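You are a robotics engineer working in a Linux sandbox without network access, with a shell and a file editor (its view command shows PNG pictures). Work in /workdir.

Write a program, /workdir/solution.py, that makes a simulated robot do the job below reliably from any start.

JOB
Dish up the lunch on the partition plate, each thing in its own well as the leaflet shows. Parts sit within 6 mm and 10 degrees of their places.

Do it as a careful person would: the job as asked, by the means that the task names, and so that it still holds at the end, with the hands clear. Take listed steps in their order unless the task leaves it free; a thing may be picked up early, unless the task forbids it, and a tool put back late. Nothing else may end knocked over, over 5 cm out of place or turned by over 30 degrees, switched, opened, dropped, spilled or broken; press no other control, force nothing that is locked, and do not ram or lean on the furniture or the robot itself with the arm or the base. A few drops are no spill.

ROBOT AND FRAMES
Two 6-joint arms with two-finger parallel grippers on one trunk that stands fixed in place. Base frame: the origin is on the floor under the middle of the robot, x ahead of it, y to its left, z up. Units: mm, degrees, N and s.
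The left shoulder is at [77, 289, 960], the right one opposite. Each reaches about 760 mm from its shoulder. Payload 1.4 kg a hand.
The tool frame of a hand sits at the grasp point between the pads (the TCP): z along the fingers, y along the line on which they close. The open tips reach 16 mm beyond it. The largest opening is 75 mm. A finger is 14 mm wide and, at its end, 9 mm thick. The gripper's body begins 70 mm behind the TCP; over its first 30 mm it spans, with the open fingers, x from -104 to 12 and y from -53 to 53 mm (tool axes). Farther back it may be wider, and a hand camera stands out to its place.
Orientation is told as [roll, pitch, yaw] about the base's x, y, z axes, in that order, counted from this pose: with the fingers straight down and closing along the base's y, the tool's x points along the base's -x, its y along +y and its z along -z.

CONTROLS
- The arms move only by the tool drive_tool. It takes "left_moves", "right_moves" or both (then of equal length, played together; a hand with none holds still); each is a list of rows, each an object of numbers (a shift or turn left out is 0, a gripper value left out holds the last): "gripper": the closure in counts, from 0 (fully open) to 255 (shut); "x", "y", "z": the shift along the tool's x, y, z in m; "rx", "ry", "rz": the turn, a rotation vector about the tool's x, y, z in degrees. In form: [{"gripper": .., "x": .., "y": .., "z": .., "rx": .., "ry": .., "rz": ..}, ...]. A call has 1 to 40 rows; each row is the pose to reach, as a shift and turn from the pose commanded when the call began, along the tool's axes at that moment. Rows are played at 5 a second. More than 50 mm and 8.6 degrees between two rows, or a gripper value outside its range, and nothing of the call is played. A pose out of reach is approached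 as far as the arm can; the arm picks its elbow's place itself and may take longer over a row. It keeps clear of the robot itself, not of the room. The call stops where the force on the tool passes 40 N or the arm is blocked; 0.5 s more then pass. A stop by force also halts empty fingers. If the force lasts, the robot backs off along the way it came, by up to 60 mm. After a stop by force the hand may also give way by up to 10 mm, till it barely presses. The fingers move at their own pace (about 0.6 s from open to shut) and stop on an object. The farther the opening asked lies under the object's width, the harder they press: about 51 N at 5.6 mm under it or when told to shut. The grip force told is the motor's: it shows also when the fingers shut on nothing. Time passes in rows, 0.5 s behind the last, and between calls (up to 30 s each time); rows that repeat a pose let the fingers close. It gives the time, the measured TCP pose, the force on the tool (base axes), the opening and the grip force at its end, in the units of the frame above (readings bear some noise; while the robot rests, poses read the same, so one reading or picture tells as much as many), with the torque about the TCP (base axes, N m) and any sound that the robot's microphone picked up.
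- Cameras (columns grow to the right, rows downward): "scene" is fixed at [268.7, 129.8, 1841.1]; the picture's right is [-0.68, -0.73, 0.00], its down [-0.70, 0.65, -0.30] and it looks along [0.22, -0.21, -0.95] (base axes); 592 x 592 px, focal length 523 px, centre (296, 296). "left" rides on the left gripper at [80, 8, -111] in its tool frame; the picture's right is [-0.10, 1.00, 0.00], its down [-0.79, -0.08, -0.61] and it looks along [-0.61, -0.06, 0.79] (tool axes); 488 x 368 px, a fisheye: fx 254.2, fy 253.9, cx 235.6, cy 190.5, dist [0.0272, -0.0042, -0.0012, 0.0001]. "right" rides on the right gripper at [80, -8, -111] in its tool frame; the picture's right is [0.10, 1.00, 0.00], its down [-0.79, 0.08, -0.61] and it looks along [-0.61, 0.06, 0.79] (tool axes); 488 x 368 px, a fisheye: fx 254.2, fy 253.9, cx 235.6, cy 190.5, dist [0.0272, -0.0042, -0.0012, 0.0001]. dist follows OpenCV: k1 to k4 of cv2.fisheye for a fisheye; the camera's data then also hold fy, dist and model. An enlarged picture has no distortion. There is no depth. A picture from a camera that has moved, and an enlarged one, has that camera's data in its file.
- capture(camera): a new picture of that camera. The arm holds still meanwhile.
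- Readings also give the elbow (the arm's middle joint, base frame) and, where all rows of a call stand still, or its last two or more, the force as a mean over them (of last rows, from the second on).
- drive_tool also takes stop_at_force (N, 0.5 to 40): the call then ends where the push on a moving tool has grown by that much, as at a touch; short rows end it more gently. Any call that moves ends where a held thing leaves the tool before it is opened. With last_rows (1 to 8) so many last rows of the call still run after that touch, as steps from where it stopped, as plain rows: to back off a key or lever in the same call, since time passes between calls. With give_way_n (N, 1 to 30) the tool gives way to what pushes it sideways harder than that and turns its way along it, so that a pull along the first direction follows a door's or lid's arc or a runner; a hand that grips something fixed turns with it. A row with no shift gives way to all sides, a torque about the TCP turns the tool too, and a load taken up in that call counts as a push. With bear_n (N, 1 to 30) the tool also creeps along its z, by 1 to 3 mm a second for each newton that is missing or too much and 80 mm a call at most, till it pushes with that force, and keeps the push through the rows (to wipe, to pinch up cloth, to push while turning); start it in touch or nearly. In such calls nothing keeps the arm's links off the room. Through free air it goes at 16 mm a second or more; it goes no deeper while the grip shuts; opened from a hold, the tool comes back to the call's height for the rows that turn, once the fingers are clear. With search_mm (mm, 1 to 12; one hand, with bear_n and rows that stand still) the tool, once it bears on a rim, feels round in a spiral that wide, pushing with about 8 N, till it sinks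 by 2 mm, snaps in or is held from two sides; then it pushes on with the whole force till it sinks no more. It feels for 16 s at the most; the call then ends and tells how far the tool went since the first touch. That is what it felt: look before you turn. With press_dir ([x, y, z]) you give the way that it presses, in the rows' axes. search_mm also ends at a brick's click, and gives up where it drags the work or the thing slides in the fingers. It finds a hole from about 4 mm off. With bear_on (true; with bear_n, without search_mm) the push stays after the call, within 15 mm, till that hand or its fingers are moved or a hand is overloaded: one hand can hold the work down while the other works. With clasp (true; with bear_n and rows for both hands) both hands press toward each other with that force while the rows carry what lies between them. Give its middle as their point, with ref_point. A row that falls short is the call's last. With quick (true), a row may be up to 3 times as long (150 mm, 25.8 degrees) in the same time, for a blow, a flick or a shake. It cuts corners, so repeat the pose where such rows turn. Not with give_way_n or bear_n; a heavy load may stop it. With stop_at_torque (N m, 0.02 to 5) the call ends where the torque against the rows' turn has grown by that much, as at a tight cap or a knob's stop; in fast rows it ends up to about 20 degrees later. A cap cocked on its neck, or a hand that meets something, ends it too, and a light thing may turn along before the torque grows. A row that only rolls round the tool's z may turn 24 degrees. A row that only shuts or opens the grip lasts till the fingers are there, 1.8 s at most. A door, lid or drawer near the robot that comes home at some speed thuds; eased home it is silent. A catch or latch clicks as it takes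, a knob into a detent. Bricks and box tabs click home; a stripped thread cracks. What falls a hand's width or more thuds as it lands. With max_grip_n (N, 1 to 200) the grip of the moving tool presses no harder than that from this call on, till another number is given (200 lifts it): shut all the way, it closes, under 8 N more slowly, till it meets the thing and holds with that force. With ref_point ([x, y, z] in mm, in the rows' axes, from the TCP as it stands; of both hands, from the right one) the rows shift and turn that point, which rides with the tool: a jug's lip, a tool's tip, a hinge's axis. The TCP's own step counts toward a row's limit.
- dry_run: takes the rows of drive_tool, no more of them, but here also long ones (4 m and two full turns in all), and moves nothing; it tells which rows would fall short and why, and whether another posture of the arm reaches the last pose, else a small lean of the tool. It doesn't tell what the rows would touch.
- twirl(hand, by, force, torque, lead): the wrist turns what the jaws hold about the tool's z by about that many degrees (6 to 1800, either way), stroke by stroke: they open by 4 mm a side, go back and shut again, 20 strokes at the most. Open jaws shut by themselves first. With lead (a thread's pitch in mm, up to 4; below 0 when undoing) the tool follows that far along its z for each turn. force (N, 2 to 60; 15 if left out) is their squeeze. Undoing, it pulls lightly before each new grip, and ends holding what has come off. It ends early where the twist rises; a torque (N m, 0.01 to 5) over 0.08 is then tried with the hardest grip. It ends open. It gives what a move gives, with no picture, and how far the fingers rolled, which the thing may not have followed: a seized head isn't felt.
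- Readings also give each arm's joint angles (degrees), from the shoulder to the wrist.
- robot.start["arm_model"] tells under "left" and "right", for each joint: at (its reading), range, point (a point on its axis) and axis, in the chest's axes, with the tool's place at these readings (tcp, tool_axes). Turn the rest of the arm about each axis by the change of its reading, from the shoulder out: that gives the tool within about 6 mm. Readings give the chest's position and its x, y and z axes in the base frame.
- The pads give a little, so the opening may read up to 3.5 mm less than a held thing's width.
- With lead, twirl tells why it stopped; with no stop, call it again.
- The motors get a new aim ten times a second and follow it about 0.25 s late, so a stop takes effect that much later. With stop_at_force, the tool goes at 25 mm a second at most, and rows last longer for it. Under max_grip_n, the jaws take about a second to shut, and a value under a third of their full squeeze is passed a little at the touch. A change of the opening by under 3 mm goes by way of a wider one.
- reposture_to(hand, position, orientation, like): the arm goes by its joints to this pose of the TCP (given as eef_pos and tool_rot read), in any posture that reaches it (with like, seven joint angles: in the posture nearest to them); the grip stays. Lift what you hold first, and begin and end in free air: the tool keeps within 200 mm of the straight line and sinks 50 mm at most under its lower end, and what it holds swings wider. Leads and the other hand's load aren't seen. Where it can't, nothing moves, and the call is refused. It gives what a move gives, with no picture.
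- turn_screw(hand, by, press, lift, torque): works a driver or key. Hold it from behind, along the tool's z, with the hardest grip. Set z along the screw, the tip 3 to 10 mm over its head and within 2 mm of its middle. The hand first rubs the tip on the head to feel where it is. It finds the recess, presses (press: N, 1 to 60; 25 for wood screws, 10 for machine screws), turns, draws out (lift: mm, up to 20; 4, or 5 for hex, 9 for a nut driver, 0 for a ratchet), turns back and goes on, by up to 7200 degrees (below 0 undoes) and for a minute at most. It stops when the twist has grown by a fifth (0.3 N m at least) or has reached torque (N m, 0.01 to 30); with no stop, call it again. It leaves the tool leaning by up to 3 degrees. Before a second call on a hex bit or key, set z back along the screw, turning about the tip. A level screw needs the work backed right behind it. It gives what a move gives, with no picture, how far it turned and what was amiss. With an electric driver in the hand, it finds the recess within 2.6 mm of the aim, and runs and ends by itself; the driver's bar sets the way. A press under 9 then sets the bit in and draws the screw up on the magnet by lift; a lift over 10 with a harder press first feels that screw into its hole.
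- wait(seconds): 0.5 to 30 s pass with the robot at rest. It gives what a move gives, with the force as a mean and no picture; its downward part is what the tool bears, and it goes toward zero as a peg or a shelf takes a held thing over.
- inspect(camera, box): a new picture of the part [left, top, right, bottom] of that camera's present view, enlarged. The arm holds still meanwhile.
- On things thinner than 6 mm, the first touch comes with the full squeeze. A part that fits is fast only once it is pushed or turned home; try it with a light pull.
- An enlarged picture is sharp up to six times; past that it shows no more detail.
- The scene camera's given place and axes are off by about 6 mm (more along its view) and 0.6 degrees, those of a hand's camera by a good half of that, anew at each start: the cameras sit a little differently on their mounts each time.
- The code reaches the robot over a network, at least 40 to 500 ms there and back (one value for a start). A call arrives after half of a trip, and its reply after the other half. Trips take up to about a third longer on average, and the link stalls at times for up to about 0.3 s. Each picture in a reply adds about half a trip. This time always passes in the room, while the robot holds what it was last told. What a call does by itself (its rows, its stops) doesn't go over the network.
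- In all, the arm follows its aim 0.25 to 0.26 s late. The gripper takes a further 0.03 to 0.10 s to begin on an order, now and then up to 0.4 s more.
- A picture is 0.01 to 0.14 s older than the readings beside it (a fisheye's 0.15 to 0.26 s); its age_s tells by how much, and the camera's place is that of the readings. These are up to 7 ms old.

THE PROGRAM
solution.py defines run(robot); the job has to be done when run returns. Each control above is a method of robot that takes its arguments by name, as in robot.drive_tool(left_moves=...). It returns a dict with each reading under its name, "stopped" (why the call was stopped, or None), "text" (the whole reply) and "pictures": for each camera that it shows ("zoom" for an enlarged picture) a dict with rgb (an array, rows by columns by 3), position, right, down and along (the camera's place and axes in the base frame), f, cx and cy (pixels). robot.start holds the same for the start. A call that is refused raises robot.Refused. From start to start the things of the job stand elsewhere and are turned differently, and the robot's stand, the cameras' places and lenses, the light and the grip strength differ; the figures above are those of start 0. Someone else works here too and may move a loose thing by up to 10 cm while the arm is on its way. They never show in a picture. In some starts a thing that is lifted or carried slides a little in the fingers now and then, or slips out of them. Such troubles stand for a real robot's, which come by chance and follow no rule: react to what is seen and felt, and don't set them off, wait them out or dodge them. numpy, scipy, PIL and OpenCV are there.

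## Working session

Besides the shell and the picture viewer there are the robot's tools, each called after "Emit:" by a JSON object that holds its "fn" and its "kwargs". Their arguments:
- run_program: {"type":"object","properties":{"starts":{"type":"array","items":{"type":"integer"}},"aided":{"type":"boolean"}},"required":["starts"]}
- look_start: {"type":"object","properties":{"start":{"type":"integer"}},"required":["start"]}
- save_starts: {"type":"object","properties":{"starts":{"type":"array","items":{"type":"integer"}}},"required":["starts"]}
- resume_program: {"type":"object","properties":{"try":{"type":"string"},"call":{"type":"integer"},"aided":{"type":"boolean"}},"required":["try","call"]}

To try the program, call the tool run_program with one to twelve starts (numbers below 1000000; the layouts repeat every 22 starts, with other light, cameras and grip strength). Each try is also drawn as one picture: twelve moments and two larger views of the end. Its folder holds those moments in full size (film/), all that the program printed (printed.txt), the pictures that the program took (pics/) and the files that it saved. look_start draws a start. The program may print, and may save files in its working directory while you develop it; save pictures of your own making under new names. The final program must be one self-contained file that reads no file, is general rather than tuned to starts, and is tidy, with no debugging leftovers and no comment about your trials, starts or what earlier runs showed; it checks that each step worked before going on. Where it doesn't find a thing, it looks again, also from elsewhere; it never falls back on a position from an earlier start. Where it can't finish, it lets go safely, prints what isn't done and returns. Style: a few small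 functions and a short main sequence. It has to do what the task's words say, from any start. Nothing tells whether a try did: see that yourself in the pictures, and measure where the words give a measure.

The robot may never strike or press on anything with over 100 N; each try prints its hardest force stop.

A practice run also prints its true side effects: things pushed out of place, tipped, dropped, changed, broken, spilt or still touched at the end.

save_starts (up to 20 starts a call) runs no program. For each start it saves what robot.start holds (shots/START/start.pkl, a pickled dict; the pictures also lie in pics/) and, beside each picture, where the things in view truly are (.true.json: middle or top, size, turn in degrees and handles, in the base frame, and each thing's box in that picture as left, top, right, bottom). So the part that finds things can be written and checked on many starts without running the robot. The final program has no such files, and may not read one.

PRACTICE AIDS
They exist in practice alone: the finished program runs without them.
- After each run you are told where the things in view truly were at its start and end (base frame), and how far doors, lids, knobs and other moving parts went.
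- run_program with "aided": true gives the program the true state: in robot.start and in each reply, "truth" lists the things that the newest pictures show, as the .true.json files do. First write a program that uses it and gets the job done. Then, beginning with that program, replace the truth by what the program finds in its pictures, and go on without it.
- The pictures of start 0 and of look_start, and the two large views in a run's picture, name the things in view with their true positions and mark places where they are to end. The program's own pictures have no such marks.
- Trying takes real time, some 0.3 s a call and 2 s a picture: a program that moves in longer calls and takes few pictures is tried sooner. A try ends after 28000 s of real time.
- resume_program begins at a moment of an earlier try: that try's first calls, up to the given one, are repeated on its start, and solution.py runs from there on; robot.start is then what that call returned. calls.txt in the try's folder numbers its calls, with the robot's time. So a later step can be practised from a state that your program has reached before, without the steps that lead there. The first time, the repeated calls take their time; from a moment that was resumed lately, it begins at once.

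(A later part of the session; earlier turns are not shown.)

```bash
cd /workdir && cat src/c_plate.py src/d_things.py
```

```text
# ---------------------------------------------------------------- the plate

TABLE_TOP, MAT_TOP, PLATE_TOP, WELL_DEPTH = 740.0, 750.0, 764.0, 10.0
PLATE_HALF = np.array([135.0, 180])
WELLS = {  # x (away from the spoon's slot), y and radius, in the plate's frame
    "dal": (99.3, 144, 27.7), "rasam": (99.3, 72, 27.7), "greens": (99.3, 0, 27.7), "curd": (99.3, -72, 27.7),
    "tumbler": (99.3, -144, 27.7), "rice": (-12.5, 0, 52.6), "spice": (25.4, -135, 29.2), "cashew": (-50.5, -135, 29.2),
    "vadai": (25.4, 135, 31.7), "cake": (-50.5, 135, 31.7), "left ball": (-112, 135, 17.7), "right ball": (-112, -135, 17.7)}
SLOT = (-112, 0)


def plate_curves():
    wells = [Curve(circle(radius, 0, x, y, int(radius)), hollow_edge) for x, y, radius in WELLS.values()]
    bend = circle(19.3, count=16)
    corners = np.vstack([np.roll(bend, -4 * k, 0)[:5] + [*(PLATE_HALF - 18) * signs, 0]
                         for k, signs in enumerate([(1, 1), (-1, 1), (-1, -1), (1, -1)])])
    border = np.vstack([np.linspace(a, b, int(norm(b - a) / 9) + 1, endpoint=False)
                        for a, b in zip(corners, np.roll(corners, -1, 0))])
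    return wells + [Curve(border[::-1], hollow_edge)]


PLATE_CURVES = plate_curves()


def level(pose):
    """The plate's pose with its height and levelness put right."""
    return shift(*pose[:2, 3], PLATE_TOP) @ turn("z", bearing(pose[:3, 0]))


def fit_plate(view, guess, tries=6):
    """The plate's pose as one view shows it, or None."""
    random = np.random.default_rng(0)
    best = None, 0.55
    for attempt in range(tries):
        start = guess @ twist(random.normal(size=6) * [6, 6, 6, 2, 2, 2] * min(attempt, 1))
        pose, share, count = fit([view], start, PLATE_CURVES, [30, 30, 30, 8, 8, 8], (14, 10, 7, 5, 3, 2, 2))
        if share > best[1] and count > 150:
            best = pose, share
        if best[1] > 0.75:
            break
    return best


def steel_colour(views, plate):
    points = carry(plate, block(np.arange(-120, 121, 10), np.arange(-160, 161, 10), [0]))
    return np.median(np.vstack([view.tones(points) + view.white for view in views]), axis=0)


def search_plate(view):
    """Look for the pattern of the wells anywhere in a view. Gives the pose and the share of edges met."""
    grid = Grid((150, -400), (800, 400))
    tone, sharp = grid.seen(view, PLATE_TOP)
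    rings = {radius: ndimage.maximum_filter(ring_score(grid, tone, sharp > 0, radius)[0], 7)
             for radius in {well[2] for well in WELLS.values()}}
    guesses = []
    for yaw in range(0, 360, 5):
        score = sum(rings[radius][grid.index(grid.xy[::2, ::2] + carry(turn("z", yaw), np.array([[x, y, 0]]))[0, :2])]
                    for x, y, radius in WELLS.values())
        x, y = grid.xy[::2, ::2].reshape(-1, 2)[score.argmax()]
        guesses.append((score.max(), x, y, yaw))
    return max((fit_plate(view, shift(x, y, PLATE_TOP) @ turn("z", yaw), 4) for _, x, y, yaw in sorted(guesses)[-4:]),
               key=lambda found: found[1])


# ---------------------------------------------------------------- calibration

FINGERTIPS = [Curve(np.array([(x, side * (OPEN / 2 + 0.3 + y), z) for x, y, z in (
    (5.7, 0, 16), (5.7, 2.7, 16), (-5.5, 0, 16), (-5.5, 2.7, 16), (5.7, 0, -6), (5.7, 6.7, -6), (-23.4, 0, -6))]),
    hollow_edge, solid=True) for side in (1, -1)]


class Calibration:
    """How a hand and its camera truly stand, against what the motors read."""
    USUAL = np.r_[np.zeros(6), 0.05, 0.11, 0.5, 0.64, np.zeros(9)]
    SPREAD = np.r_[[2.5] * 6, 0.05, 0.08, 0.2, 0.2, [3.5] * 3, [0.4] * 3, [1.5] * 3]

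    def __init__(self, hand, told_mount, changes=0.0):
        self.hand, self.told_mount = hand, told_mount
        self.offsets, self.sag, mount, self.base = np.split(self.USUAL + self.SPREAD * changes, [6, 10, 16])
        self.mount = told_mount @ twist(mount)

    def tool(self, read):
        """Where the tool truly stands when the motors read that pose, or each of a stack."""
        posture, error = Posture(self.hand, read), shift(*self.base)
        for (point, axis), offset, sag, load in zip(posture.axes(), self.offsets, [0, *self.sag, 0], posture.loads()):
            joint = twist(np.concatenate([point, axis * (offset + sag * load)[..., None]], -1))
            joint[..., :3, 3] -= (joint[..., :3, :3] @ point[..., None])[..., 0]
            error = error @ joint
        return error @ read

    def reading(self, true):
        """What the motors read when the tool truly stands so."""
        read = true
        for _ in range(3):
            read = true @ inv(self.tool(read)) @ read
        return read


@dataclass
class Sighting:
    """What one picture measures in its camera's frame: the plate's pose and the place of the TCP."""
    read: np.ndarray
    plate: np.ndarray
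    tcp: np.ndarray


def sight(view, plate):
    masked, view.free = view.free, np.ones_like(view.free)
    tool, share, _ = fit([view], view.tool, FINGERTIPS, [5, 5, 5, 0.01, 0.01, 0.01], (10, 7, 5, 3, 2, 2))
    view.free = masked
    tcp = (inv(view.camera) @ tool)[:3, 3] if share > 0.5 else np.full(3, np.nan)
    return Sighting(view.read, inv(view.camera) @ plate, tcp)


def calibrate(arms, plate):
    """Put right the calibration of these arms, and give the plate's pose, so that all sightings agree."""
    def misfit(values):
        moved, errors = plate @ twist([*values[:2], 0, 0, 0, values[2]]), [values[3:]]
        for arm, changes in zip(arms, np.split(values[3:], len(arms))):
            arm.calibration = trial = Calibration(arm.hand, arm.calibration.told_mount, changes)
            for seen, tool in zip(arm.sightings, trial.tool(np.array([seen.read for seen in arm.sightings]))):
                error = untwist(inv(tool) @ moved @ inv(trial.mount @ seen.plate)) / np.repeat([0.8, 0.22], 3)
                errors += [error / (1 + error @ error / 25) ** 0.4, np.nan_to_num(inv(trial.mount)[:3, 3] - seen.tcp)]
        return np.concatenate(errors)

    values = least_squares(misfit, np.zeros(3 + len(arms) * len(Calibration.USUAL)), ftol=1e-3, max_nfev=15).x
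    misfit(values)
    return plate @ twist([*values[:2], 0, 0, 0, values[2]])


# ---------------------------------------------------------------- the things

def likeness(tones, colour):
    spread = np.array([0.3, 0.05, 0.05]) + np.abs(colour) * [0, 0.12, 0.3]
    return np.exp((tones - np.float32(colour)) ** 2 @ np.float32(-0.5 / spread ** 2))


@dataclass(eq=False)
class Kind:
    """A sort of thing. Its frame has z up and its origin in the middle of its underside."""
    name: str
    colour: tuple  # of its patch, against steel
    patch: np.ndarray  # points on its upper face
    curves: list
    radius: float
    height: float
    face: float  # the height of its round outline
    grips: np.ndarray  # poses of the tool in its frame
    width: float  # between the fingers
    squeeze: float
    clarity: float  # the share of its edges that a good picture shows
    tilts: bool = True
    length: float = 0.0  # along y, beyond the radius

    def __post_init__(self):
        """Its spins are the turns that make no difference to a grip."""
        self.spins = turn("z", np.arange(0, 360, 10)) if not self.length else (
            shift(z=self.face) @ turn("y", np.arange(-20, 21, 5)) @ shift(z=-self.face))

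    def body(self):
        ring = lathe((0.8 * self.radius, 0), (self.radius, self.face))[::2]
        return np.vstack([ring + [0, y, 0] for y in {-self.length, 0, self.length}])

    def middle(self, pose):
        return pose[:3, 3] + pose[:3, 2] * self.height / 2

    def match(self, tones):
        return likeness(tones, self.colour)

    def opening(self):
        return self.width + 16


def grip(height, tilt, depth):
    """The tool, leaning by `tilt`, on a body's axis at `height`, with the fingertips `depth` below that."""
    sin, cos = abs(np.sin(np.radians(tilt))), abs(np.cos(np.radians(tilt)))
    x = max(0.0, 6 - depth / (sin + cos))
    z = max(0.0, 16 - (depth - (6 - x) * sin) / cos)
    return shift(z=height) @ turn("y", -tilt) @ DOWN @ shift(-x * np.sign(tilt), 0, -z)


def grips(height, depth, tilts=(-25, -12, 0, 10, 20, 25, 30, 35, 40, 45, 50)):
    return np.array([grip(height, tilt, depth) for tilt in tilts])


def disc(inner, outer, z):
    return lathe(*((radius, z) for radius in np.linspace(inner, outer, 4)))


def pillow(radius, bulge, height):
    """A round, flat body with a rounded edge."""
    return lathe(*((radius - bulge + bulge * np.cos(angle), height / 2 * (1 + np.sin(angle)))
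                   for angle in np.linspace(-np.pi / 2, np.pi / 2, 9)))


def rim(radius, z):
    return Curve(circle(radius, z, count=64), bright_line, facing=1)


def cup(name, colour, radius, face, depth):
    return Kind(name, colour, disc(3, 17, face - 6), [rim(radius, face)], 29, face + 0.7, face,
                grips(face - 1, depth), 57, 25, 0.9)


def sweet(name, colour, radius, height):
    return Kind(name, colour, disc(9, 20, height - 4), [Curve(pillow(radius, 11, height), any_edge, solid=True)],
                27, height, height / 2, grips(height / 2, height / 2 - 2.5), 53, 14, 0.8)


DAL = cup("dal cup", (-0.65, 0.29, 1.0), 27.55, 37.6, 16)
RASAM = cup("rasam cup", (-0.75, 0.54, 0.25), 27.55, 37.6, 16)
GREENS = cup("greens cup", (-0.78, -0.26, 0.41), 27.55, 37.6, 16)
CURD = cup("curd cup", (0.1, -0.01, 0.01), 27.55, 37.6, 16)
SPICE = cup("spice powder cup", (-0.33, 0.21, 0.31), 28.1, 25, 11.5)
CASHEW = cup("cashew cup", (-0.03, 0.12, 0.3), 28.1, 25, 11.5)
VADAI = sweet("vadai", (-0.13, 0.25, 0.5), 26.5, 19)
CAKE = sweet("jaggery cake", (-0.52, 0.3, 0.16), 26.8, 16)
BALL = Kind("sesame ball", (-0.6, 0.04, 0.03), disc(2, 10, 20),
            [Curve(pillow(15.6, 15.6, 31.2) + UP, any_edge, solid=True), Curve(circle(16.7, 14), bright_line)],
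            17, 32, 16, grips(16, 8), 33, 12, 0.65, tilts=False)
RICE = Kind("rice bowl", (0.05, 0, 0.02), disc(5, 38, 35), [rim(56.8, 41.3), Curve(circle(47.7, 30.5), any_edge)], 58, 42, 41,
            np.concatenate([shift(0, side * 55.5, 38) @ turn("x", -side * 12) @ grips(0, 6) for side in (1, -1)]), 4, 200, 0.65)
TUMBLER = Kind("tumbler", (-0.2, 0.03, 0.02), disc(3, 17, 70),
               [rim(28, 75.2), Curve(lathe((23, 0), (28.6, 75.5)), any_edge, solid=True),
                Curve(circle(23), any_edge, facing=-1)], 29, 75.5, 75,
               np.concatenate([grips(72, 15, (-35, -20, 0, 10, 20, 30, 40, 50))]
                              + [shift(z=height) @ turn("y", -np.array(tilts)) @ DOWN @ shift(z=-6) for height, tilts in (
                                  (60, (-65, -50, 55, 60, 65, 70)), (38, (-130, -110, -90, -70, -50, 70, 90, 110, 120, 130)),
                                  (16, (120, 130, 135)))]
                              + [shift(z=11) @ turn("y", -np.arange(132, 145, 3)) @ DOWN @ shift(-2.5, 0, -10.5)]), 53, 25, 0.55)
SPOON = Kind("spoon", (-0.48, -0.35, -0.34), block((-3, 0, 3), np.arange(-55, 1, 5), [11]),
             [Curve(block((-7, 7), (-63, 8), (2, 13)), blue_edge, solid=True),
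              Curve(circle(1, 6) * [13.9, 20, 1] + [0, 44, 0], any_edge)], 11, 15, 8,
             np.concatenate([shift(y=-18) @ turn("z", yaw) @ grips(9, 5, (-15, 0, 15, 30)) for yaw in (90, -90)]),
             15, 25, 0.7, tilts=False, length=53)

LYING = shift(z=25.7) @ turn("y", 86) @ shift(z=-36)  # the tumbler on its side, its mouth toward +x


@dataclass(eq=False)
class Thing:
    kind: Kind
    well: np.ndarray  # its place in the plate's frame
    pose: np.ndarray = None
    placed: bool = False

    def middle(self):
        return self.kind.middle(self.pose)


def lunch():
    """The leaflet's steps, in their order."""
    steps = [(DAL, "dal"), (RASAM, "rasam"), (GREENS, "greens"), (CURD, "curd"), (TUMBLER, "tumbler"), (RICE, "rice"),
             (SPICE, "spice"), (CASHEW, "cashew"), (VADAI, "vadai"), (CAKE, "cake")]
    things = [Thing(kind, shift(*WELLS[well][:2], -WELL_DEPTH)) for kind, well in steps]
    things += [Thing(under.kind, under.well @ shift(z=under.kind.height)) for under in things[-2:]]
    things += [Thing(SPOON, shift(*SLOT, -WELL_DEPTH))]
    return things + [Thing(BALL, shift(*WELLS[well][:2], -WELL_DEPTH)) for well in ("left ball", "right ball")]


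# ---------------------------------------------------------------- finding things

def is_lying(kind, pose):
    return kind is TUMBLER and slant(pose) > 45


def best_views(views, kind, pose, count=3):
    """The sharpest of the views that have the thing in sight."""
    outline = carry(pose, circle(min(kind.radius, 30), kind.face, count=12))
    worth = [sharpness(view.camera[:3, 3] - outline[0]) * max(len(view.tones(outline)) - 7, 0) for view in views]
    return [views[k] for k in np.argsort(worth)[::-1][:count] if worth[k] > max(0.4, 0.25 * max(worth))]


def colour_match(views, kind, pose):
    patch = carry(pose, 42 * UP[None]) + disc(3, 14, 12) if is_lying(kind, pose) else carry(pose, kind.patch)
    tones = np.vstack([view.tones(patch) for view in views])
    return kind.match(tones.mean(0)) if len(tones) else 0.0


def examine(views, kind, guess):
    """Fit a thing near a guessed pose. Gives how well it is borne out (0 to 1) and the pose."""
    views = best_views(views, kind, guess)
    if not views:
        return 0.0, guess
    if kind is SPOON or is_lying(kind, guess):
        starts = [(guess, [12, 12, 12, 12, 2, 0.01] if kind is TUMBLER else [12, 12, 4, 1, 0.01, 20], 0)]
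    else:
        face, down = carry(guess, UP[None] * kind.face)[0], shift(z=-kind.face)
        starts = [(shift(*face) @ down, [12, 12, 8, 0.01, 0.01, 0.01], 0)]
        if kind.tilts:
            starts += [(shift(*face) @ turn("z", yaw) @ turn("y", min(18, 500 / kind.radius)) @ down,
                        [12, 12, 8, 10, 10, 0.01], 0.07) for yaw in range(0, 360, 90)]
    fits = [(*fit(views, start, kind.curves, leeway)[:2], doubt) for start, leeway, doubt in starts]
    pose, share, _ = max(fits, key=lambda found: found[1] - found[2])
    sunk = max(TABLE_TOP - 4 - carry(pose, kind.body())[:, 2].min(), 0)
    return share / kind.clarity * colour_match(views, kind, pose) ** 0.5 * np.exp(-(sunk / 10) ** 2), pose


class Scan:
    """Maps over a patch of the table that tell where each kind of thing may be."""

    def __init__(self, views, grid):
        self.views, self.grid, self.layers = views, grid, {}

    def layer(self, z):
        """For each view: the cells that it shows well, their colours at that height, and how sharp they are."""
        if z not in self.layers:
            windows = [self.grid.window(view.camera[:2, 3] + [60, 0], 330) for view in self.views]
            self.layers[z] = [(cells, *self.grid.seen(view, z, cells)) for view, cells in zip(self.views, windows)
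                              if self.grid.xy[cells].size > 400]
        return self.layers[z]

    def blend(self, z, rate):
        """The mean over the views, the sharpest counting most, of what `rate` makes of each."""
        total, weight = np.zeros((2, *self.grid.xy.shape[:2]))
        for cells, tone, sharp in self.layer(z):
            score, sure = rate(tone, sharp > 0)
            total[cells] += score * (sure * sharp) ** 2
            weight[cells] += (sure * sharp) ** 2
        return total / (weight + 0.005)

    def shade(self, z, colour):
        return self.blend(z, lambda tone, free: (likeness(tone, colour), free))

    def colour(self, kind, tone, free, radius):
        patch = abs(self.grid.kernel(radius)) <= radius
        share = correlate(free, patch)
        return kind.match(correlate(tone * free[..., None], patch) / np.maximum(share, 1)[..., None])

    def round_places(self, kind, floor):
        def rate(tone, free):
            ring, share = ring_score(self.grid, tone, free, kind.radius - 1)
            return cv2.dilate(ring * self.colour(kind, tone, free, 0.6 * kind.radius), np.ones((3, 3))), share > 0.7

        score = cv2.GaussianBlur(self.blend(round((floor + kind.face) / 4) * 4, rate), (0, 0), 1)
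        return [shift(*xy, floor) for _, xy in self.grid.peaks(score - 0.03, 25, 4)]

    def long_places(self, kind, z, half_width, half_length):
        """Where, and which way, a bar of the thing's colour lies between two stretches of another."""
        match = self.shade(z, kind.colour)
        yaws, scores = np.arange(0, 180, 15), []
        for yaw in yaws:
            at = self.grid.kernel(half_length + half_width + 20) * np.exp(-1j * np.radians(yaw))
            bars = [(abs(at.real) < half_length) & (abs(at.imag - side * (half_width + 14)) < (6 if side else half_width))
                    for side in (0, 1, -1)]
            inside, left, right = (correlate(match, bar / bar.sum()) for bar in bars)
            scores.append(inside - np.maximum(left, right))
        return [shift(*xy, MAT_TOP - 5) @ turn("z", yaws[np.argmax(scores, 0)[self.grid.index(xy)]] + turned)
                for _, xy in self.grid.peaks(np.max(scores, 0) - 0.1, 40, 4) for turned in (0, 180)]

    def guesses(self, kind):
        if kind is SPOON:
            return [place @ shift(z=5) @ turn("z", 90) @ shift(y=28) for place in self.long_places(kind, MAT_TOP + 8, 6, 33)]
        if kind is TUMBLER:
            return (self.round_places(kind, TABLE_TOP) + self.round_places(kind, MAT_TOP)
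                    + [place @ LYING for place in self.long_places(kind, TABLE_TOP + 36, 20, 30)])
        return self.round_places(kind, MAT_TOP - 2)


def overlap(kind, pose, other):
    apart = kind.middle(pose) - other.middle()
    return norm(apart[:2]) < 0.75 * (kind.radius + other.kind.radius) and abs(apart[2]) < 0.4 * (kind.height + other.kind.height)


def search(views, grid, wanted, known):
    """Look all over the grid for the wanted things. Sets the poses of those found and gives the rest."""
    scan = Scan(views, grid)
    finds = [(*examine(views, kind, guess), kind) for kind in dict.fromkeys(thing.kind for thing in wanted)
             for guess in scan.guesses(kind)]
    wanted, known = list(wanted), list(known)
    for score, pose, kind in sorted(finds, key=lambda found: -found[0]):
        thing = next((thing for thing in wanted if thing.kind is kind), None)
        if thing and score > 0.3 and not any(overlap(kind, pose, other) for other in known):
            thing.pose = pose
            wanted.remove(thing)
            known.append(thing)
    return wanted
```

```bash
cd /workdir && cat src/e_plan.py src/f_arm.py
```

```text
# ---------------------------------------------------------------- obstacles

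@dataclass
class Box:
    """An obstacle that stands on the origin of its pose: a box with rounded upright edges."""
    pose: np.ndarray
    half: tuple  # of the rectangle between the middles of its round corners
    radius: float
    height: float

    def distance(self, points):
        x, y, z = np.moveaxis(carry(inv(self.pose), points), -1, 0)
        side = np.hypot(np.maximum(abs(x) - self.half[0], 0), np.maximum(abs(y) - self.half[1], 0)) - self.radius
        return np.maximum(side, abs(z - self.height / 2) - self.height / 2)


def slab(top):
    return Box(np.eye(4), (2000, 2000), 100, top)


ROBOT = [Box(np.eye(4), (148, 600), 20, 852)] + [Box(shift(*at[:2]), (0, 0), 50, 1030) for at in SHOULDERS.values()]
MAROON, LEAF, TRAY_BLUE, PAPER = (-0.85, 0.34, -0.01), (-0.57, -0.28, 0.48), (-0.6, -0.37, -0.26), (0.15, 0, 0)


def patch_box(grid, mask, top):
    """The box round the large patches of a mask, with its x roughly ahead."""
    labels, _ = ndimage.label(ndimage.binary_opening(mask, iterations=1))
    points = grid.xy[mask & (labels > 0) & (np.bincount(labels.ravel())[labels] > 300)]
    if not len(points):
        return None
    frame = turn("z", (cv2.minAreaRect(points.astype(np.float32))[2] + 45) % 90 - 45)
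    low, high = np.percentile(points @ frame[:2, :2], [0.1, 99.9], axis=0)
    return Box(frame @ shift(*(low + high) / 2), (high - low) / 2 - 20, 20, top)


def find_furniture(views):
    """The mat, and the tray and the leaflet as obstacles."""
    scan = Scan(views, Grid((150, -650), (930, 760)))
    mat = patch_box(scan.grid, scan.shade(MAT_TOP, MAROON) + scan.shade(MAT_TOP, LEAF) > 0.3, MAT_TOP)
    if mat is None:
        raise Mishap("the mat is not in sight")
    tray = patch_box(scan.grid, scan.shade(MAT_TOP + 35, TRAY_BLUE) > 0.2, MAT_TOP + 48)
    paper = scan.shade(TABLE_TOP, PAPER)
    feet = (mat.pose @ twist(np.insert(block(mat.half[0] + np.arange(10, 140, 3), np.arange(-450, 0, 12), np.arange(-14, 15, 2)),
                                       [2, 2, 2], [TABLE_TOP, 0, 0], axis=1)))
    strip = block((0,), np.arange(-205, 206, 10), (0,))
    rise = sum(np.sign(x) * paper[scan.grid.index(carry(feet, strip + [x, 0, 0])[..., :2])].sum(-1) for x in (-9, -3, 3, 9))
    leaflet = Box(feet[rise.argmax()] @ turn("y", 15) @ shift(60, 0, -30), (40, 200), 20, 360)
    return mat, [box for box in (tray, leaflet) if box]


# ---------------------------------------------------------------- choosing how to grip and where to look from

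REGRIP = 6.0  # the cost of one more pick and place


def fingertips(opening):
    return block((-7, 7), np.outer((1, -1), (opening / 2, opening / 2 + 9)).ravel(), (16,))


def hand_points(opening):
    """Points all over a hand, and how much more room than the fingers each is to have."""
    fingers = [fingertips(opening) - [0, 0, z] for z in (0, 14)]
    for corners in finger(opening, 1), finger(opening, -1):
        fingers += [corners, (corners[4:] + corners[:-4]) / 2]
    body = [block(np.linspace(-104, 12, 5), np.linspace(-53, 53, 5), (-70,)), block((-104, -45, 12), (-53, 53), (-100, -170)),
            carry(shift(88, 0, -123) @ turn("y", -38), block((-12, 12), (-22, 0, 22), (-13, 13))),
            block((35, 55), (-22, 22), (-108,))]
    fingers, body = np.vstack(fingers), np.vstack(body)
    return np.vstack([fingers, body]), np.repeat([0, 9], [len(fingers), len(body)])


def effort(arm, tools, opening, boxes):
    """What speaks against each of these poses of the tool: strain, leaning, and want of room."""
    strain = np.maximum(*(arm.strain(shift(z=rise) @ tools) for rise in (0, 40)))
    in_reach = strain <= 1.15
    cost = 3 * strain ** 2 + 100 * np.maximum(strain - 1, 0) + 1000 * ~in_reach + 0.8 * (1 + tools[..., 2, 2])
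    points, room = hand_points(opening)
    points = carry(tools[in_reach], points)
    for box in boxes:
        near = box.distance(tools[in_reach][:, :3, 3]) < 190
        crowding = np.zeros(len(near))
        crowding[near] = 4 * np.exp(np.minimum((room - box.distance(points[near])).max(-1) / 3.5, 5))
        cost[in_reach] += crowding
    return cost


def grip_costs(arm, kind, pose, holds, table, boxes):
    """For each hold on a thing at that pose: the best pose of the tool, and its cost."""
    tools = pose @ kind.spins[:, None] @ holds
    floor = table.floor(kind, pose)
    lift = np.maximum(floor - carry(tools, fingertips(kind.opening()))[..., 2].min(-1), 0)
    tools[..., 2, 3] += lift
    cost = (effort(arm, tools, kind.opening(), boxes + [slab(floor - 8)])
            + 8 * tools[..., 2, 1] ** 2 + (lift - lift.min()) ** 2 / 4)
    return tools[cost.argmin(0), np.arange(len(holds))], cost.min(0)


def rests(table, thing):
    """Where, in the plate's frame, a thing can be put down for a new grip."""
    kind = thing.kind
    places = [shift(x, side * y) for x, y in ((-72, 74), (42, 72), (-100, 95)) for side in (1, -1)]
    places += [shift(*WELLS["rice"][:2], -WELL_DEPTH)]
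    if is_lying(kind, thing.pose):
        places = [places[-1] @ turn("z", yaw) @ LYING for yaw in range(0, 360, 15)]
    elif kind is SPOON:
        places = [shift(*SLOT) @ turn("z", yaw) for yaw in range(0, 360, 30)]
    elif kind is RICE:
        places = []
    return [place for place in places if all(
        box.distance(carry(table.plate @ place, kind.body())).min() > 5 for box in table.boxes(but=thing, things_only=True))]


def plan(table, thing):
    """The first leg of the cheapest way to the thing's well: the arm, its grip, and where the thing is to go."""
    boxes = table.boxes(but=thing)
    for places in [thing.well], [thing.well, *rests(table, thing)]:
        options = [[grip_costs(arm, thing.kind, pose, thing.kind.grips, table, boxes) for arm in table.arms]
                   for pose in [thing.pose, *table.plate @ np.array(places)]]
        costs = np.array([[cost for _, cost in option] for option in options])
        legs = costs[:, None] + costs + REGRIP
        steps, onward = legs.min((2, 3)), np.where(np.arange(len(costs)) == 1, 0, np.inf)
        for _ in range(2):
            onward[2:] = (steps + onward).min(1)[2:]
        total, stop = (steps[0] + onward).min(), (steps[0] + onward).argmin()
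        if total < 2 * REGRIP:
            break
    if total > 80:
        raise Mishap("no grip has room and is in reach")
    hand, grip_ = np.unravel_index(legs[0, stop].argmin(), legs.shape[2:])
    return table.arms[hand], options[0][hand][0][grip_], places[stop - 1]


def viewpoint(arm, point, spin, boxes):
    """The pose of the tool, spun so about its own axis, whose camera best shows that point past the fingers."""
    lens = arm.calibration.mount[:3, 3] + np.outer((200, 225, 255, 300, 360), turn("y", -18)[:3, 2])
    leans = turn("z", bearing(point - SHOULDERS[arm.hand])) @ turn("y", -np.arange(0, 51, 5))
    tools = np.concatenate([shift(*point) @ leans @ DOWN @ turn("z", spin) @ shift(*-seen) for seen in lens])
    cameras = (tools @ arm.calibration.mount)[:, :3, 3]
    return tools[(effort(arm, tools, OPEN, boxes + [slab(825)]) - 3 * sharpness(cameras - point)).argmin()]


# ---------------------------------------------------------------- moving

def glide(hand, start, goal, pace):
    """Poses from start to goal, round the shoulder, easing in and out, at most `pace` mm apart."""
    ends = []
    for pose in start, goal:
        out = pose[:3, 3] - SHOULDERS[hand]
        roll, pitch, yaw = Rotation.from_matrix((pose @ DOWN)[:3, :3]).as_euler("xyz", degrees=True)
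        ends.append(np.array([norm(out[:2]), bearing(out), out[2], roll, pitch, wrap(yaw - bearing(out))]))
    way = ends[1] - ends[0]
    length = norm([way[0], np.radians(way[1]) * max(ends[0][0], ends[1][0]), way[2]])
    angle = norm(way[3:5]) + abs(way[1] + way[5])
    shares = np.linspace(0, 1, int(1.5 * max(length, 5 * angle) / pace) + 2)[1:]
    radius, azimuth, z, roll, pitch, yaw = (ends[0] + np.outer(shares ** 2 * (3 - 2 * shares), way)).T
    return (shift(*SHOULDERS[hand]) @ turn("z", azimuth) @ twist(np.outer(radius, np.eye(6)[0]) + np.outer(z, np.eye(6)[2]))
            @ turn("z", yaw) @ turn("y", pitch) @ turn("x", roll) @ DOWN)


class Arm:
    """One arm with its hand and camera. Its methods take and give true poses, not those that the motors read."""

    def __init__(self, robot, hand):
        self.robot, self.hand, self.side = robot, hand, np.sign(SHOULDERS[hand][1])
        self.note(robot.start)
        self.aim, self.white, self.sightings = self.read, np.zeros(3, np.float32), []
        self.thing = self.hold = None  # what it holds, and the tool's pose in the frame of that
        self.calibration = Calibration(hand, inv(self.read) @ told_camera(robot.start["pictures"][hand]))

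    def note(self, reply):
        self.read = tool_pose(reply[self.hand + "_eef_pos"], *reply[self.hand + "_tool_rot"])
        self.opening = reply[self.hand + "_grip_width"]

    def tool(self):
        return self.calibration.tool(self.read)

    def strain(self, tools):
        return Posture(self.hand, self.calibration.reading(tools)).strain()

    def drive(self, aims, opening=None, **options):
        """Play poses, as the motors are to read them."""
        for first in range(0, len(aims), 40):
            part = aims[first:first + 40]
            rows = [dict(zip(("x", "y", "z", "rx", "ry", "rz"), (untwist(inv(self.aim) @ aim) / np.repeat([1000, 1], 3)).tolist()))
                    for aim in part]
            if opening is not None:
                rows[0]["gripper"] = round(255 * (1 - opening / OPEN))
            reply = self.robot.drive_tool(**{self.hand + "_moves": rows}, **options)
            self.note(reply)
            self.aim = self.read if reply["stopped"] else part[-1]
            if reply["stopped"]:
                raise Mishap(reply["stopped"])

    def set_fingers(self, opening, squeeze=200):
        self.drive([self.aim] * 2, opening, max_grip_n=squeeze)

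    def within_reach(self, tools, limit=1.0):
        """The poses, each drawn in toward the shoulder as far as it takes."""
        inward, pulls = -Posture(self.hand, tools).out, np.arange(0, 100, 2.0)
        drawn = twist(np.multiply.outer(pulls, np.c_[inward, 0 * inward])) @ tools
        return drawn[(np.maximum(self.strain(drawn), limit) + pulls[:, None] / 1000).argmin(0), np.arange(len(tools))]

    def path(self, *corners):
        pace = 32 if self.thing is None else 20
        return self.within_reach(np.concatenate([glide(self.hand, *ends, pace) for ends in zip(corners, corners[1:])]))

    def travel(self, goal, boxes, opening=None):
        """Up, across as low as leaves room, and down."""
        start, points = self.calibration.tool(self.aim), hand_points(max(self.opening, opening or 0))[0]
        if self.thing:
            points = np.vstack([points, carry(inv(self.hold), self.thing.kind.body())])
        routes = []
        for height in np.arange(min(start[2, 3], goal[2, 3], 960), 961, 12):
            ends = [shift(z=max(height - pose[2, 3], 0)) @ pose for pose in (start, goal)]
            swept = carry(self.path(*ends), points)
            routes.append((min(box.distance(swept).min() for box in boxes), ends))
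            if routes[-1][0] > 18:
                break
        self.drive(self.calibration.reading(self.path(start, *max(routes, key=lambda route: route[0])[1], goal)), opening)

    def reach(self, goal, **options):
        """A short, direct move. The aim leads by as much as the soft joints now trail it."""
        aim = self.calibration.reading(self.within_reach(goal[None], 1.2)[0]) @ inv(self.read) @ self.aim
        self.drive(glide(self.hand, self.aim, aim, 10), **options)

    def settle(self, goal):
        for _ in range(3):
            if gap(self.tool(), goal)[0] > 0.8:
                self.reach(goal)

    def view(self):
        """A picture, taken with the arm at rest."""
        for _ in range(3):
            picture = self.robot.capture(camera=self.hand)["pictures"][self.hand]
            before, self.read = self.read, told_camera(picture) @ inv(self.calibration.told_mount)
            if gap(before, self.read)[0] < 1.2:
                break
        return View(picture, self.read, self.opening, self.calibration, self.white)
```

```bash
cd /workdir && cat src/g_table.py src/h_job.py; cat exp/dev.py; cat show.sh tmp/ed.py tmp/lib.py
```

```text
# ---------------------------------------------------------------- keeping track of the table

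class Table:
    """What is known of the plate, the things and the furniture, and the arms that work among them."""

    def __init__(self, robot):
        self.arms, self.things = [Arm(robot, hand) for hand in SHOULDERS], lunch()
        self.plate = self.mat = None
        self.furniture = [slab(835)]

    def boxes(self, but=None, things_only=False):
        held = [but] + [arm.thing for arm in self.arms]
        boxes = [Box(thing.pose, (0, thing.kind.length), thing.kind.radius, thing.kind.height)
                 for thing in self.things if thing.pose is not None and thing not in held]
        if things_only:
            return boxes
        return boxes + self.furniture + ROBOT + ([self.plate_box()] if self.plate is not None else [])

    def plate_box(self):
        return Box(self.plate @ shift(z=-106.5), PLATE_HALF - 18, 18, 100)

    def on_plate(self, pose):
        return self.plate_box().distance(np.array([[*pose[:2, 3], TABLE_TOP]]))[0] < 0

    def floor(self, kind, pose):
        """How low the fingertips may go beside a thing at that pose."""
        return self.plate[2, 3] + 1.5 if self.on_plate(pose) else min(MAT_TOP + 1.5, kind.middle(pose)[2] - 4)

    def park(self, arm):
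        pose = tool_pose((250, arm.side * 390, 960))
        if gap(arm.tool(), pose)[0] > 60:
            arm.travel(pose, self.boxes())

    def travel(self, arm, goal, opening=None):
        for other in self.arms:
            if other is not arm:
                self.park(other)
        arm.travel(goal, self.boxes(), opening)

    def view_from(self, arm, pose):
        self.travel(arm, pose, OPEN)
        return arm.view()

    def look_at(self, point, spins=(-40, 40), arm=None):
        arm = arm or min(self.arms, key=lambda arm: norm(point - arm.tool()[:3, 3]) / 4 + norm(point - SHOULDERS[arm.hand]))
        return [self.view_from(arm, viewpoint(arm, point, spin, self.boxes())) for spin in spins]

    def sweep(self, offset=0):
        """Pictures of all the table. Each offset gives other viewpoints."""
        far = 540 if self.plate is None else self.plate[0, 3] + 150
        spots = [(280, 350, 0), (400, 350, 0), (far, 350, 30), (far, 120, 30), (400, 120, 0), (280, 120, 0)]
        return [(arm, self.view_from(arm, tool_pose((x - offset, arm.side * (y + offset), 905), 0, -tilt, arm.side * offset)))
                for arm in self.arms for x, y, tilt in spots]

    def masked(self, view):
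        """The view without the things that hide parts of the plate."""
        view = copy(view)
        view.free = view.free.copy()
        for thing in self.things:
            if thing.pose is not None and norm(thing.middle() - view.camera[:3, 3]) < 450:
                view.hide(carry(thing.pose, thing.kind.body()), 2)
        return view

    def refit_plate(self, views):
        """Correct the plate's pose by these views, if they bear it out."""
        pose, share, count = fit([self.masked(view) for view in views], self.plate, PLATE_CURVES, [10, 10, 5, 0.3, 0.3, 2])
        if share < 0.5 or count < 60:
            return False
        self.move_plate(pose)
        return True

    def move_plate(self, pose):
        for thing in self.things:
            if thing.placed:
                thing.pose = pose @ inv(self.plate) @ thing.pose
        self.plate = pose

    def find_plate(self, arm):
        """Look from one place after another till the plate is in sight. Gives the view and the plate's pose in it."""
        for x, y in (380, 60), (420, 160), (330, 120), (440, 0), (400, 260):
            view = self.view_from(arm, tool_pose((x, arm.side * y, 930), 0, -10, -arm.side * 10))
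            pose, _ = search_plate(view)
            if pose is not None:
                return view, pose
        raise Mishap("the plate is not in sight")

    def calibrate(self, arm):
        """See the plate from many postures, to learn how the arm and its camera truly stand."""
        view, pose = self.find_plate(arm)
        plate, views = level(pose), [view]
        arm.sightings.append(sight(view, pose))
        plate = calibrate([arm], plate)
        middle, ahead = plate[:3, 3], turn("z", bearing(plate[:3, 3] - SHOULDERS[arm.hand]))
        for x, y, z, tilt, yaw in ((-40, 0, 110, 0, 70), (-60, 60, 100, 15, 35), (-30, 0, 110, 0, 0), (-40, 0, 110, 0, -70),
                                   (-60, -60, 100, 15, -35), (20, 0, 90, 40, 0), (-100, 0, 130, 25, 0)):
            view = self.view_from(arm, shift(*middle) @ ahead @ tool_pose((x, y, z), 0, -tilt, yaw))
            pose, _ = fit_plate(view, plate)
            if pose is not None:
                views.append(view)
                arm.sightings.append(sight(view, pose))
                plate = calibrate([arm], plate)
        for view in views:
            view.place(arm.calibration)
        arm.white[:] = steel_colour(views, plate)
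        self.plate = plate

    def survey(self):
        for arm in self.arms:
            self.calibrate(arm)
        self.plate = calibrate(self.arms, self.plate)
        sweep = self.sweep()
        for arm, view in sweep:
            pose, _ = fit_plate(view, self.plate, 1)
            if pose is not None:
                arm.sightings.append(sight(view, pose))
        self.plate = calibrate(self.arms, self.plate)
        for arm, view in sweep:
            view.place(arm.calibration)
        views = [view for _, view in sweep]
        self.mat, furniture = find_furniture(views)
        self.furniture = furniture + [slab(TABLE_TOP)]
        self.search(views, self.things)

    def search(self, views, wanted, around=None):
        """Search the table, or a part of it, for these things. Gives those not found."""
        middle, half = self.mat.pose[:2, 3], self.mat.half + 20
        low, high = middle - half - (70, 70), middle + half + (200, 70)
        if around is not None:
            low, high = np.maximum(low, around[:2] - 230), np.minimum(high, around[:2] + 230)
        known = [thing for thing in self.things if thing.pose is not None and thing not in wanted]
        return search(views, Grid(low, high), wanted, known) if wanted else []

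    def update(self, views, thing):
        """Find the thing and its neighbours anew in these views. Tells whether the thing was seen."""
        around, unsure = thing.middle(), []
        if self.on_plate(thing.pose):
            self.refit_plate(views)
        for other in self.things:
            if other is thing or other.pose is not None and not other.placed and norm(other.middle() - around) < 170:
                score, pose = examine(views, other.kind, other.pose)
                if score > 0.55:
                    other.pose = pose
                else:
                    unsure.append(other)
        return thing not in self.search(views, unsure, around)

    def locate(self, thing):
        """Look closely at where the thing was last seen; if it isn't there, look round, then all over the table."""
        for offset in None, 0, 30, -30:
            if thing.pose is not None:
                for spins in (-40, 40), (70, 0, -70), (-40, 40):
                    before = thing.middle()
                    if self.update(self.look_at(before, spins), thing) and norm(thing.middle() - before) < 25:
                        return
            if offset is not None or thing.pose is None:
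                thing.pose = None
                self.search([view for _, view in self.sweep(offset or 0)], [thing])
        raise Mishap("it is not to be found")

    def in_place(self, thing):
        off = inv(self.plate @ thing.well) @ thing.pose
        turned = abs(bearing(off[:3, 0])) if thing.kind is SPOON else 0
        return norm(thing.kind.middle(off)[:2]) < 5.2 and abs(off[2, 3]) < 5 and max(slant(off), turned) < 8


# ---------------------------------------------------------------- picking and placing

def backed(tool, distance):
    """The tool moved up by that much, in the plane between its fingers."""
    way = UP - tool[2, 1] * tool[:3, 1]
    return shift(*way * distance / way[2]) @ tool


def check_hold(arm, view):
    """See how the held thing sits between the fingers."""
    thing, guess = arm.thing, view.tool @ inv(arm.hold)
    if abs(arm.opening - thing.kind.width) > max(6, 0.12 * thing.kind.width):
        raise Mishap("the fingers do not hold it")
    leeway = [6, 6, 4, 3, 0.01, 6] if thing.kind is SPOON else [6, 6, 6, 8, 8, 0.01] if thing.kind.tilts else [6, 6, 6, .01, .01, .01]
    pose, share, _ = fit([view], guess, thing.kind.curves, leeway)
    thing.pose = pose if share > 0.5 * thing.kind.clarity else guess
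    arm.hold = inv(thing.pose) @ view.tool


def pick(table, arm, thing, tool):
    kind = thing.kind
    rise = carry(thing.pose, kind.body())[:, 2].max() - tool[2, 3] + 32
    view = table.view_from(arm, backed(tool, rise))
    pose, share, _ = fit([view], thing.pose, kind.curves, [8, 8, 1.5, 0.5, 0.5, 3 if kind is SPOON else 0.01])
    if share < 0.5 * kind.clarity or gap(pose, thing.pose)[0] > 6:
        raise Mishap("it is not where it was")
    tool, thing.pose = pose @ inv(thing.pose) @ tool, pose
    arm.set_fingers(kind.opening())
    arm.settle(backed(tool, rise - 6))
    arm.reach(backed(tool, 5), stop_at_force=25)
    arm.reach(tool, stop_at_force=25)
    arm.set_fingers(0, kind.squeeze)
    arm.thing, arm.hold = thing, inv(thing.pose) @ arm.tool()
    arm.reach(backed(arm.tool(), 25))
    check_hold(arm, arm.view())


def put(table, arm, place):
    """Set the held thing down at that place of the plate's frame."""
    thing, kind = arm.thing, arm.thing.kind
    for _ in range(4):
        (tool,), (cost,) = grip_costs(arm, kind, table.plate @ place, arm.hold[None], table, table.boxes())
        if cost > 80:
            raise Mishap("its place is out of reach with this grip")
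        target = inv(table.plate) @ tool @ inv(arm.hold)
        table.travel(arm, shift(z=50) @ tool)
        for rise in 16, 4:
            view = arm.view()
            check_hold(arm, view)
            if not table.refit_plate([view]) and rise == 16:
                raise Mishap("the plate is not where it was")
            goal = table.plate @ target @ arm.hold
            if (gap(goal, tool) > (12, 10)).any():
                break
            arm.reach(shift(z=rise) @ goal, stop_at_force=25)
        else:
            arm.reach(shift(z=0.3) @ goal, stop_at_force=25)
            return let_go(arm, table.plate @ place @ turn("z", bearing((inv(place) @ target)[:3, 0])))
    raise Mishap("it does not keep still in the fingers")


def let_go(arm, pose):
    thing, width = arm.thing, arm.opening
    arm.thing, thing.pose = None, pose
    arm.set_fingers(min(width + 9, OPEN))
    arm.reach(backed(arm.tool(), carry(pose, thing.kind.body())[:, 2].max() - arm.tool()[2, 3] + 30))


def recover(table):
    """After a mishap: set down what a hand still holds, and back off upward."""
    for arm in table.arms:
        if arm.thing and arm.opening < arm.thing.kind.width - 6:
            arm.thing = None
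        if arm.thing:
            let_go(arm, arm.tool() @ inv(arm.hold))
        if arm.tool()[2, 3] < 860:
            arm.reach(backed(arm.tool(), 30))


def serve(table, thing):
    """Bring one thing to its well. Tells whether it is seen to sit there."""
    for _ in range(8):
        try:
            table.locate(thing)
            thing.placed = table.in_place(thing)
            if thing.placed:
                return True
            arm, tool, place = plan(table, thing)
            pick(table, arm, thing, tool)
            put(table, arm, place)
        except Mishap as mishap:
            print(f"{thing.kind.name}: {mishap}")
            recover(table)
    return False


def run(robot):
    table = Table(robot)
    table.survey()
    for thing in table.things:
        serve(table, thing)
    for arm in table.arms:
        table.park(arm)
    for thing in table.things:
        if not thing.placed:
            print(f"Not done: the {thing.kind.name} is not in its well.")


# ================================================================ development only
import pickle, time, traceback
np.set_printoptions(suppress=True, precision=1, linewidth=200)
LOG, NAMES = [], {'dal c':'dal cup','rasam':'rasam cup','green':'greens cup','curd ':'curd cup','small':'tumbler','rice ':'rice bowl','spice':'spice powder cup','cashe':'cashew cup','vadai':'vadai','jagge':'jaggery cake','sesam':'sesame ball','blue-':'spoon'}
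class S: table=None; stage=''; truth=None; calls=0; clock=0
class Proxy:
    def __init__(s, robot): s.robot, s.start, s.Refused = robot, robot.start, robot.Refused; S.truth = robot.start.get('truth')
    def snap(s):
        T = S.table
        return dict(stage=S.stage, call=S.calls, plate=None if T is None else T.plate, things=[] if T is None else [(t.kind.name, t.pose, t.placed) for t in T.things],
                    holds={} if T is None else {a.hand: (a.thing.kind.name, a.hold) for a in T.arms if a.thing})
    def drive_tool(s, **kw):
        r = s.robot.drive_tool(**kw); S.calls += 1; S.clock = r['clock']
        odd = [l for l in r['text'].split('\n') if l and not l.startswith(('left_', 'right_', 'chest', 'clock', 'truth', 'left joints', 'right joints', 'stops so far'))]
        if odd: print('      !!', S.calls, S.stage, str(odd)[:400])
        LOG.append(dict(s.snap(), kw=kw, r={k: v for k, v in r.items() if k not in ('pictures',)}))
        return r
    def capture(s, camera):
        r = s.robot.capture(camera=camera); S.calls += 1; S.truth = r.get('truth', S.truth)
        LOG.append(dict(s.snap(), hand=camera, pic=r['pictures'][camera], opening={a.hand: a.opening for a in S.table.arms}[camera], truth=r.get('truth')))
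        return r
def true_of(thing):
    if not S.truth or thing.pose is None: return ''
    P = [t for t in S.truth if 'plate' in t['name']]; C = [t for t in S.truth if NAMES.get(t['name'][:5]) == thing.kind.name]
    if not P or not C: return ''
    W = S.table.plate @ inv(shift(*P[0]['centre'][:2], 764) @ turn('z', P[0]['yaw'] + 90))
    d = [thing.middle() - carry(W, np.array([t['centre']]))[0] for t in C]; i = np.argmin(norm(d, axis=1))
    return f"err {d[i]} true tilt {C[i]['tilt']}"
def show(thing): return 'None' if thing.pose is None else f"{thing.middle()} tilt {slant(thing.pose):.0f} {true_of(thing)}"
def traced(owner, name, after):
    f = owner[name] if isinstance(owner, dict) else getattr(owner, name)
    def g(*a, **k):
        old, S.stage = S.stage, S.stage + '/' + name
        try:
            r = f(*a, **k); after(r, *a); return r
        finally: S.stage = old
    owner.__setitem__(name, g) if isinstance(owner, dict) else setattr(owner, name, g)
def say(*a): print(f'[{S.calls} {S.clock:.0f}s]', *a)
def angles(T): return Rotation.from_matrix((T @ DOWN)[:3, :3]).as_euler('xyz', degrees=True)
G = globals()
traced(Table, '__init__', lambda r, t, robot: setattr(S, 'table', t))
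traced(Table, 'survey', lambda r, t: [say('plate', untwist(t.plate), [(a.hand, len(a.sightings), a.calibration.offsets) for a in t.arms])] + [print('   ', x.kind.name, show(x)) for x in t.things])
traced(Table, 'locate', lambda r, t, x: say('located', x.kind.name, show(x), 'off', x.kind.middle(inv(t.plate @ x.well) @ x.pose) - UP * x.kind.height / 2 if t.on_plate(x.pose) else ''))
traced(Table, 'sweep', lambda r, *a: say('sweep'))
traced(Table, 'refit_plate', lambda r, *a: r or say('plate refit failed'))
traced(G, 'plan', lambda r, t, x: say('  plan', r[0].hand, r[1][:3, 3], angles(r[1]), 'well' if r[2] is x.well else f'rest {r[2][:3, 3]} {bearing(r[2][:3, 2]):.0f}'))
traced(G, 'pick', lambda r, *a: None)
traced(G, 'put', lambda r, *a: None)
traced(G, 'let_go', lambda r, a, p: None)
traced(G, 'check_hold', lambda r, a, v: say('  hold', a.opening, carry(inv(a.hold), UP[None] * a.thing.kind.height / 2)[0], show(a.thing)))
_run = run
def run(robot):
    t0 = time.time()
    try: _run(Proxy(robot))
    except Exception: print(traceback.format_exc())
    T = S.table
    pickle.dump(dict(log=LOG, start={k: v for k, v in robot.start.items()}, cal={a.hand: dict(a.calibration.__dict__) for a in T.arms}, white={a.hand: a.white for a in T.arms},
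                     furniture=[b.__dict__ for b in T.furniture], mat=T.mat and T.mat.__dict__), open('log.pkl', 'wb'))
    say('end, real %.0fs cpu %.0fs' % (time.time() - t0, time.process_time()))
    print('\n' * 3000)
#!/bin/sh
grep -v '^$' /workdir/runs/$1*/printed.txt -h | cut -c1-${2:-220}
def sub(f,a,b):
    f=[p for p in __import__('glob').glob('/workdir/src/*.py') if p.split('/')[-1].startswith(f)][0] if len(f)==1 else f
    s=open(f).read(); assert s.count(a)==1,(f,a,s.count(a)); open(f,'w').write(s.replace(a,b))
import glob,sys,pickle,time,json
for f in sorted(glob.glob('/workdir/src/*.py')): exec(compile(open(f).read(),f,'exec'))
from PIL import Image
np.set_printoptions(suppress=True,precision=2,linewidth=200)
def save(f,a): Image.fromarray(np.clip(a,0,255).astype(np.uint8)).save(f)
def rd(e): return tool_pose(e['r'][e['hand']+'_eef_pos'],*e['r'][e['hand']+'_tool_rot'])
def told(e):
    p=e['pic']; return inv(rd(e))@twist(np.r_[p['position'],Rotation.from_matrix(np.stack([p['right'],p['down'],p['along']],1)).as_rotvec(degrees=True)])
def mkview(e,cal): return View(e['pic'],rd(e),e['r'][e['hand']+'_grip_width'],cal,np.zeros(3,np.float32))
def true_plate(truth):
    t=[t for t in truth if 'plate' in t['name']][0]; return shift(*t['centre'][:2],764)@turn('z',t['yaw']+90)
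def draw(v,pose,curves,im=None,k=2,col=(0,255,255)):
    if im is None: im=cv2.resize(v.lens['rgb'],None,fx=k,fy=k,interpolation=cv2.INTER_CUBIC)
    for c in curves:
        for u in v.pixels(carry(pose,c.trace(v,pose)[0])):
            if abs(u).max()<3000: cv2.circle(im,tuple(((u+.5)*k*16-8).astype(int).tolist()),12,col,-1,cv2.LINE_AA,4)
    return im
def sheet(f,ims,cols):
    ims=list(ims)
    while len(ims)%cols: ims.append(ims[0]*0)
    save(f,np.vstack([np.hstack(ims[i:i+cols]) for i in range(0,len(ims),cols)]))
def loadrun(s):
    D=pickle.load(open(f'runs/008_start{s}/log.pkl','rb')); D['cal'],plate=pickle.load(open(f'tmp/cal{s}.pkl','rb'))
    D['plate']=plate; D['W']=plate@inv(true_plate(D['truth']))
    for e in D['log']: e['v']=mkview(e,D['cal'][e['hand']])
    for h in SHOULDERS:
        V=[e['v'] for e in D['log'] if e['hand']==h]; w=steel_colour(V[:13],plate)
        for v in V: v.white=w
    return D
NAMES={'dal c':'dal','rasam':'rasam','green':'greens','curd ':'curd','small':'tumbler','rice ':'rice','spice':'spice','cashe':'cashew','vadai':'vadai','jagge':'cake','sesam':'ball','blue-':'spoon'}
def crop(v,centre,half,size=200):
    u=v.pixels(np.array([centre],float))[0]; w=half*v.lens['f']/norm(centre-v.camera[:3,3]); k=size/2/w
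    A=np.array([[k,0,size/2-k*u[0]],[0,k,size/2-k*u[1]]])
    return cv2.warpAffine(v.lens['rgb'],A,(size,size),flags=cv2.INTER_CUBIC),A
def over(im,A,v,pose,curves,col=(0,255,255)):
    for c in curves:
        for p in v.pixels(carry(pose,c.trace(v,pose)[0])): cv2.circle(im,tuple((A@[*p,1]*16).astype(int).tolist()),10,col,-1,cv2.LINE_AA,4)
    return im
def now(e):
    t=e['thing']; c=[x for x in e['truth'] if x['name']==t['name']]
    return min(c,key=lambda x:norm(np.array(x['centre'])-t['centre'])) if c else t
KN={'dal':DAL,'rasam':RASAM,'greens':GREENS,'curd':CURD,'tumbler':TUMBLER,'rice':RICE,'spice':SPICE,'cashew':CASHEW,'vadai':VADAI,'cake':CAKE,'ball':BALL,'spoon':SPOON}
BYNAME={k.name:k for k in KN.values()}
def load(run):
    D=pickle.load(open(glob.glob(f'/workdir/runs/{run}*/log.pkl')[0],'rb')); D['C']={}
    for h,c in D['cal'].items(): D['C'][h]=Calibration.__new__(Calibration); D['C'][h].__dict__.update(c)
    D['caps']=[e for e in D['log'] if 'pic' in e]
    return D
def vw(D,e):
    c=D['C'][e['hand']]; return View(e['pic'],told_camera(e['pic'])@inv(c.told_mount),e['opening'],c,D['white'][e['hand']])
def truths(e,key): return [t for t in e['truth'] if NAMES.get(t['name'][:5])==key]
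```

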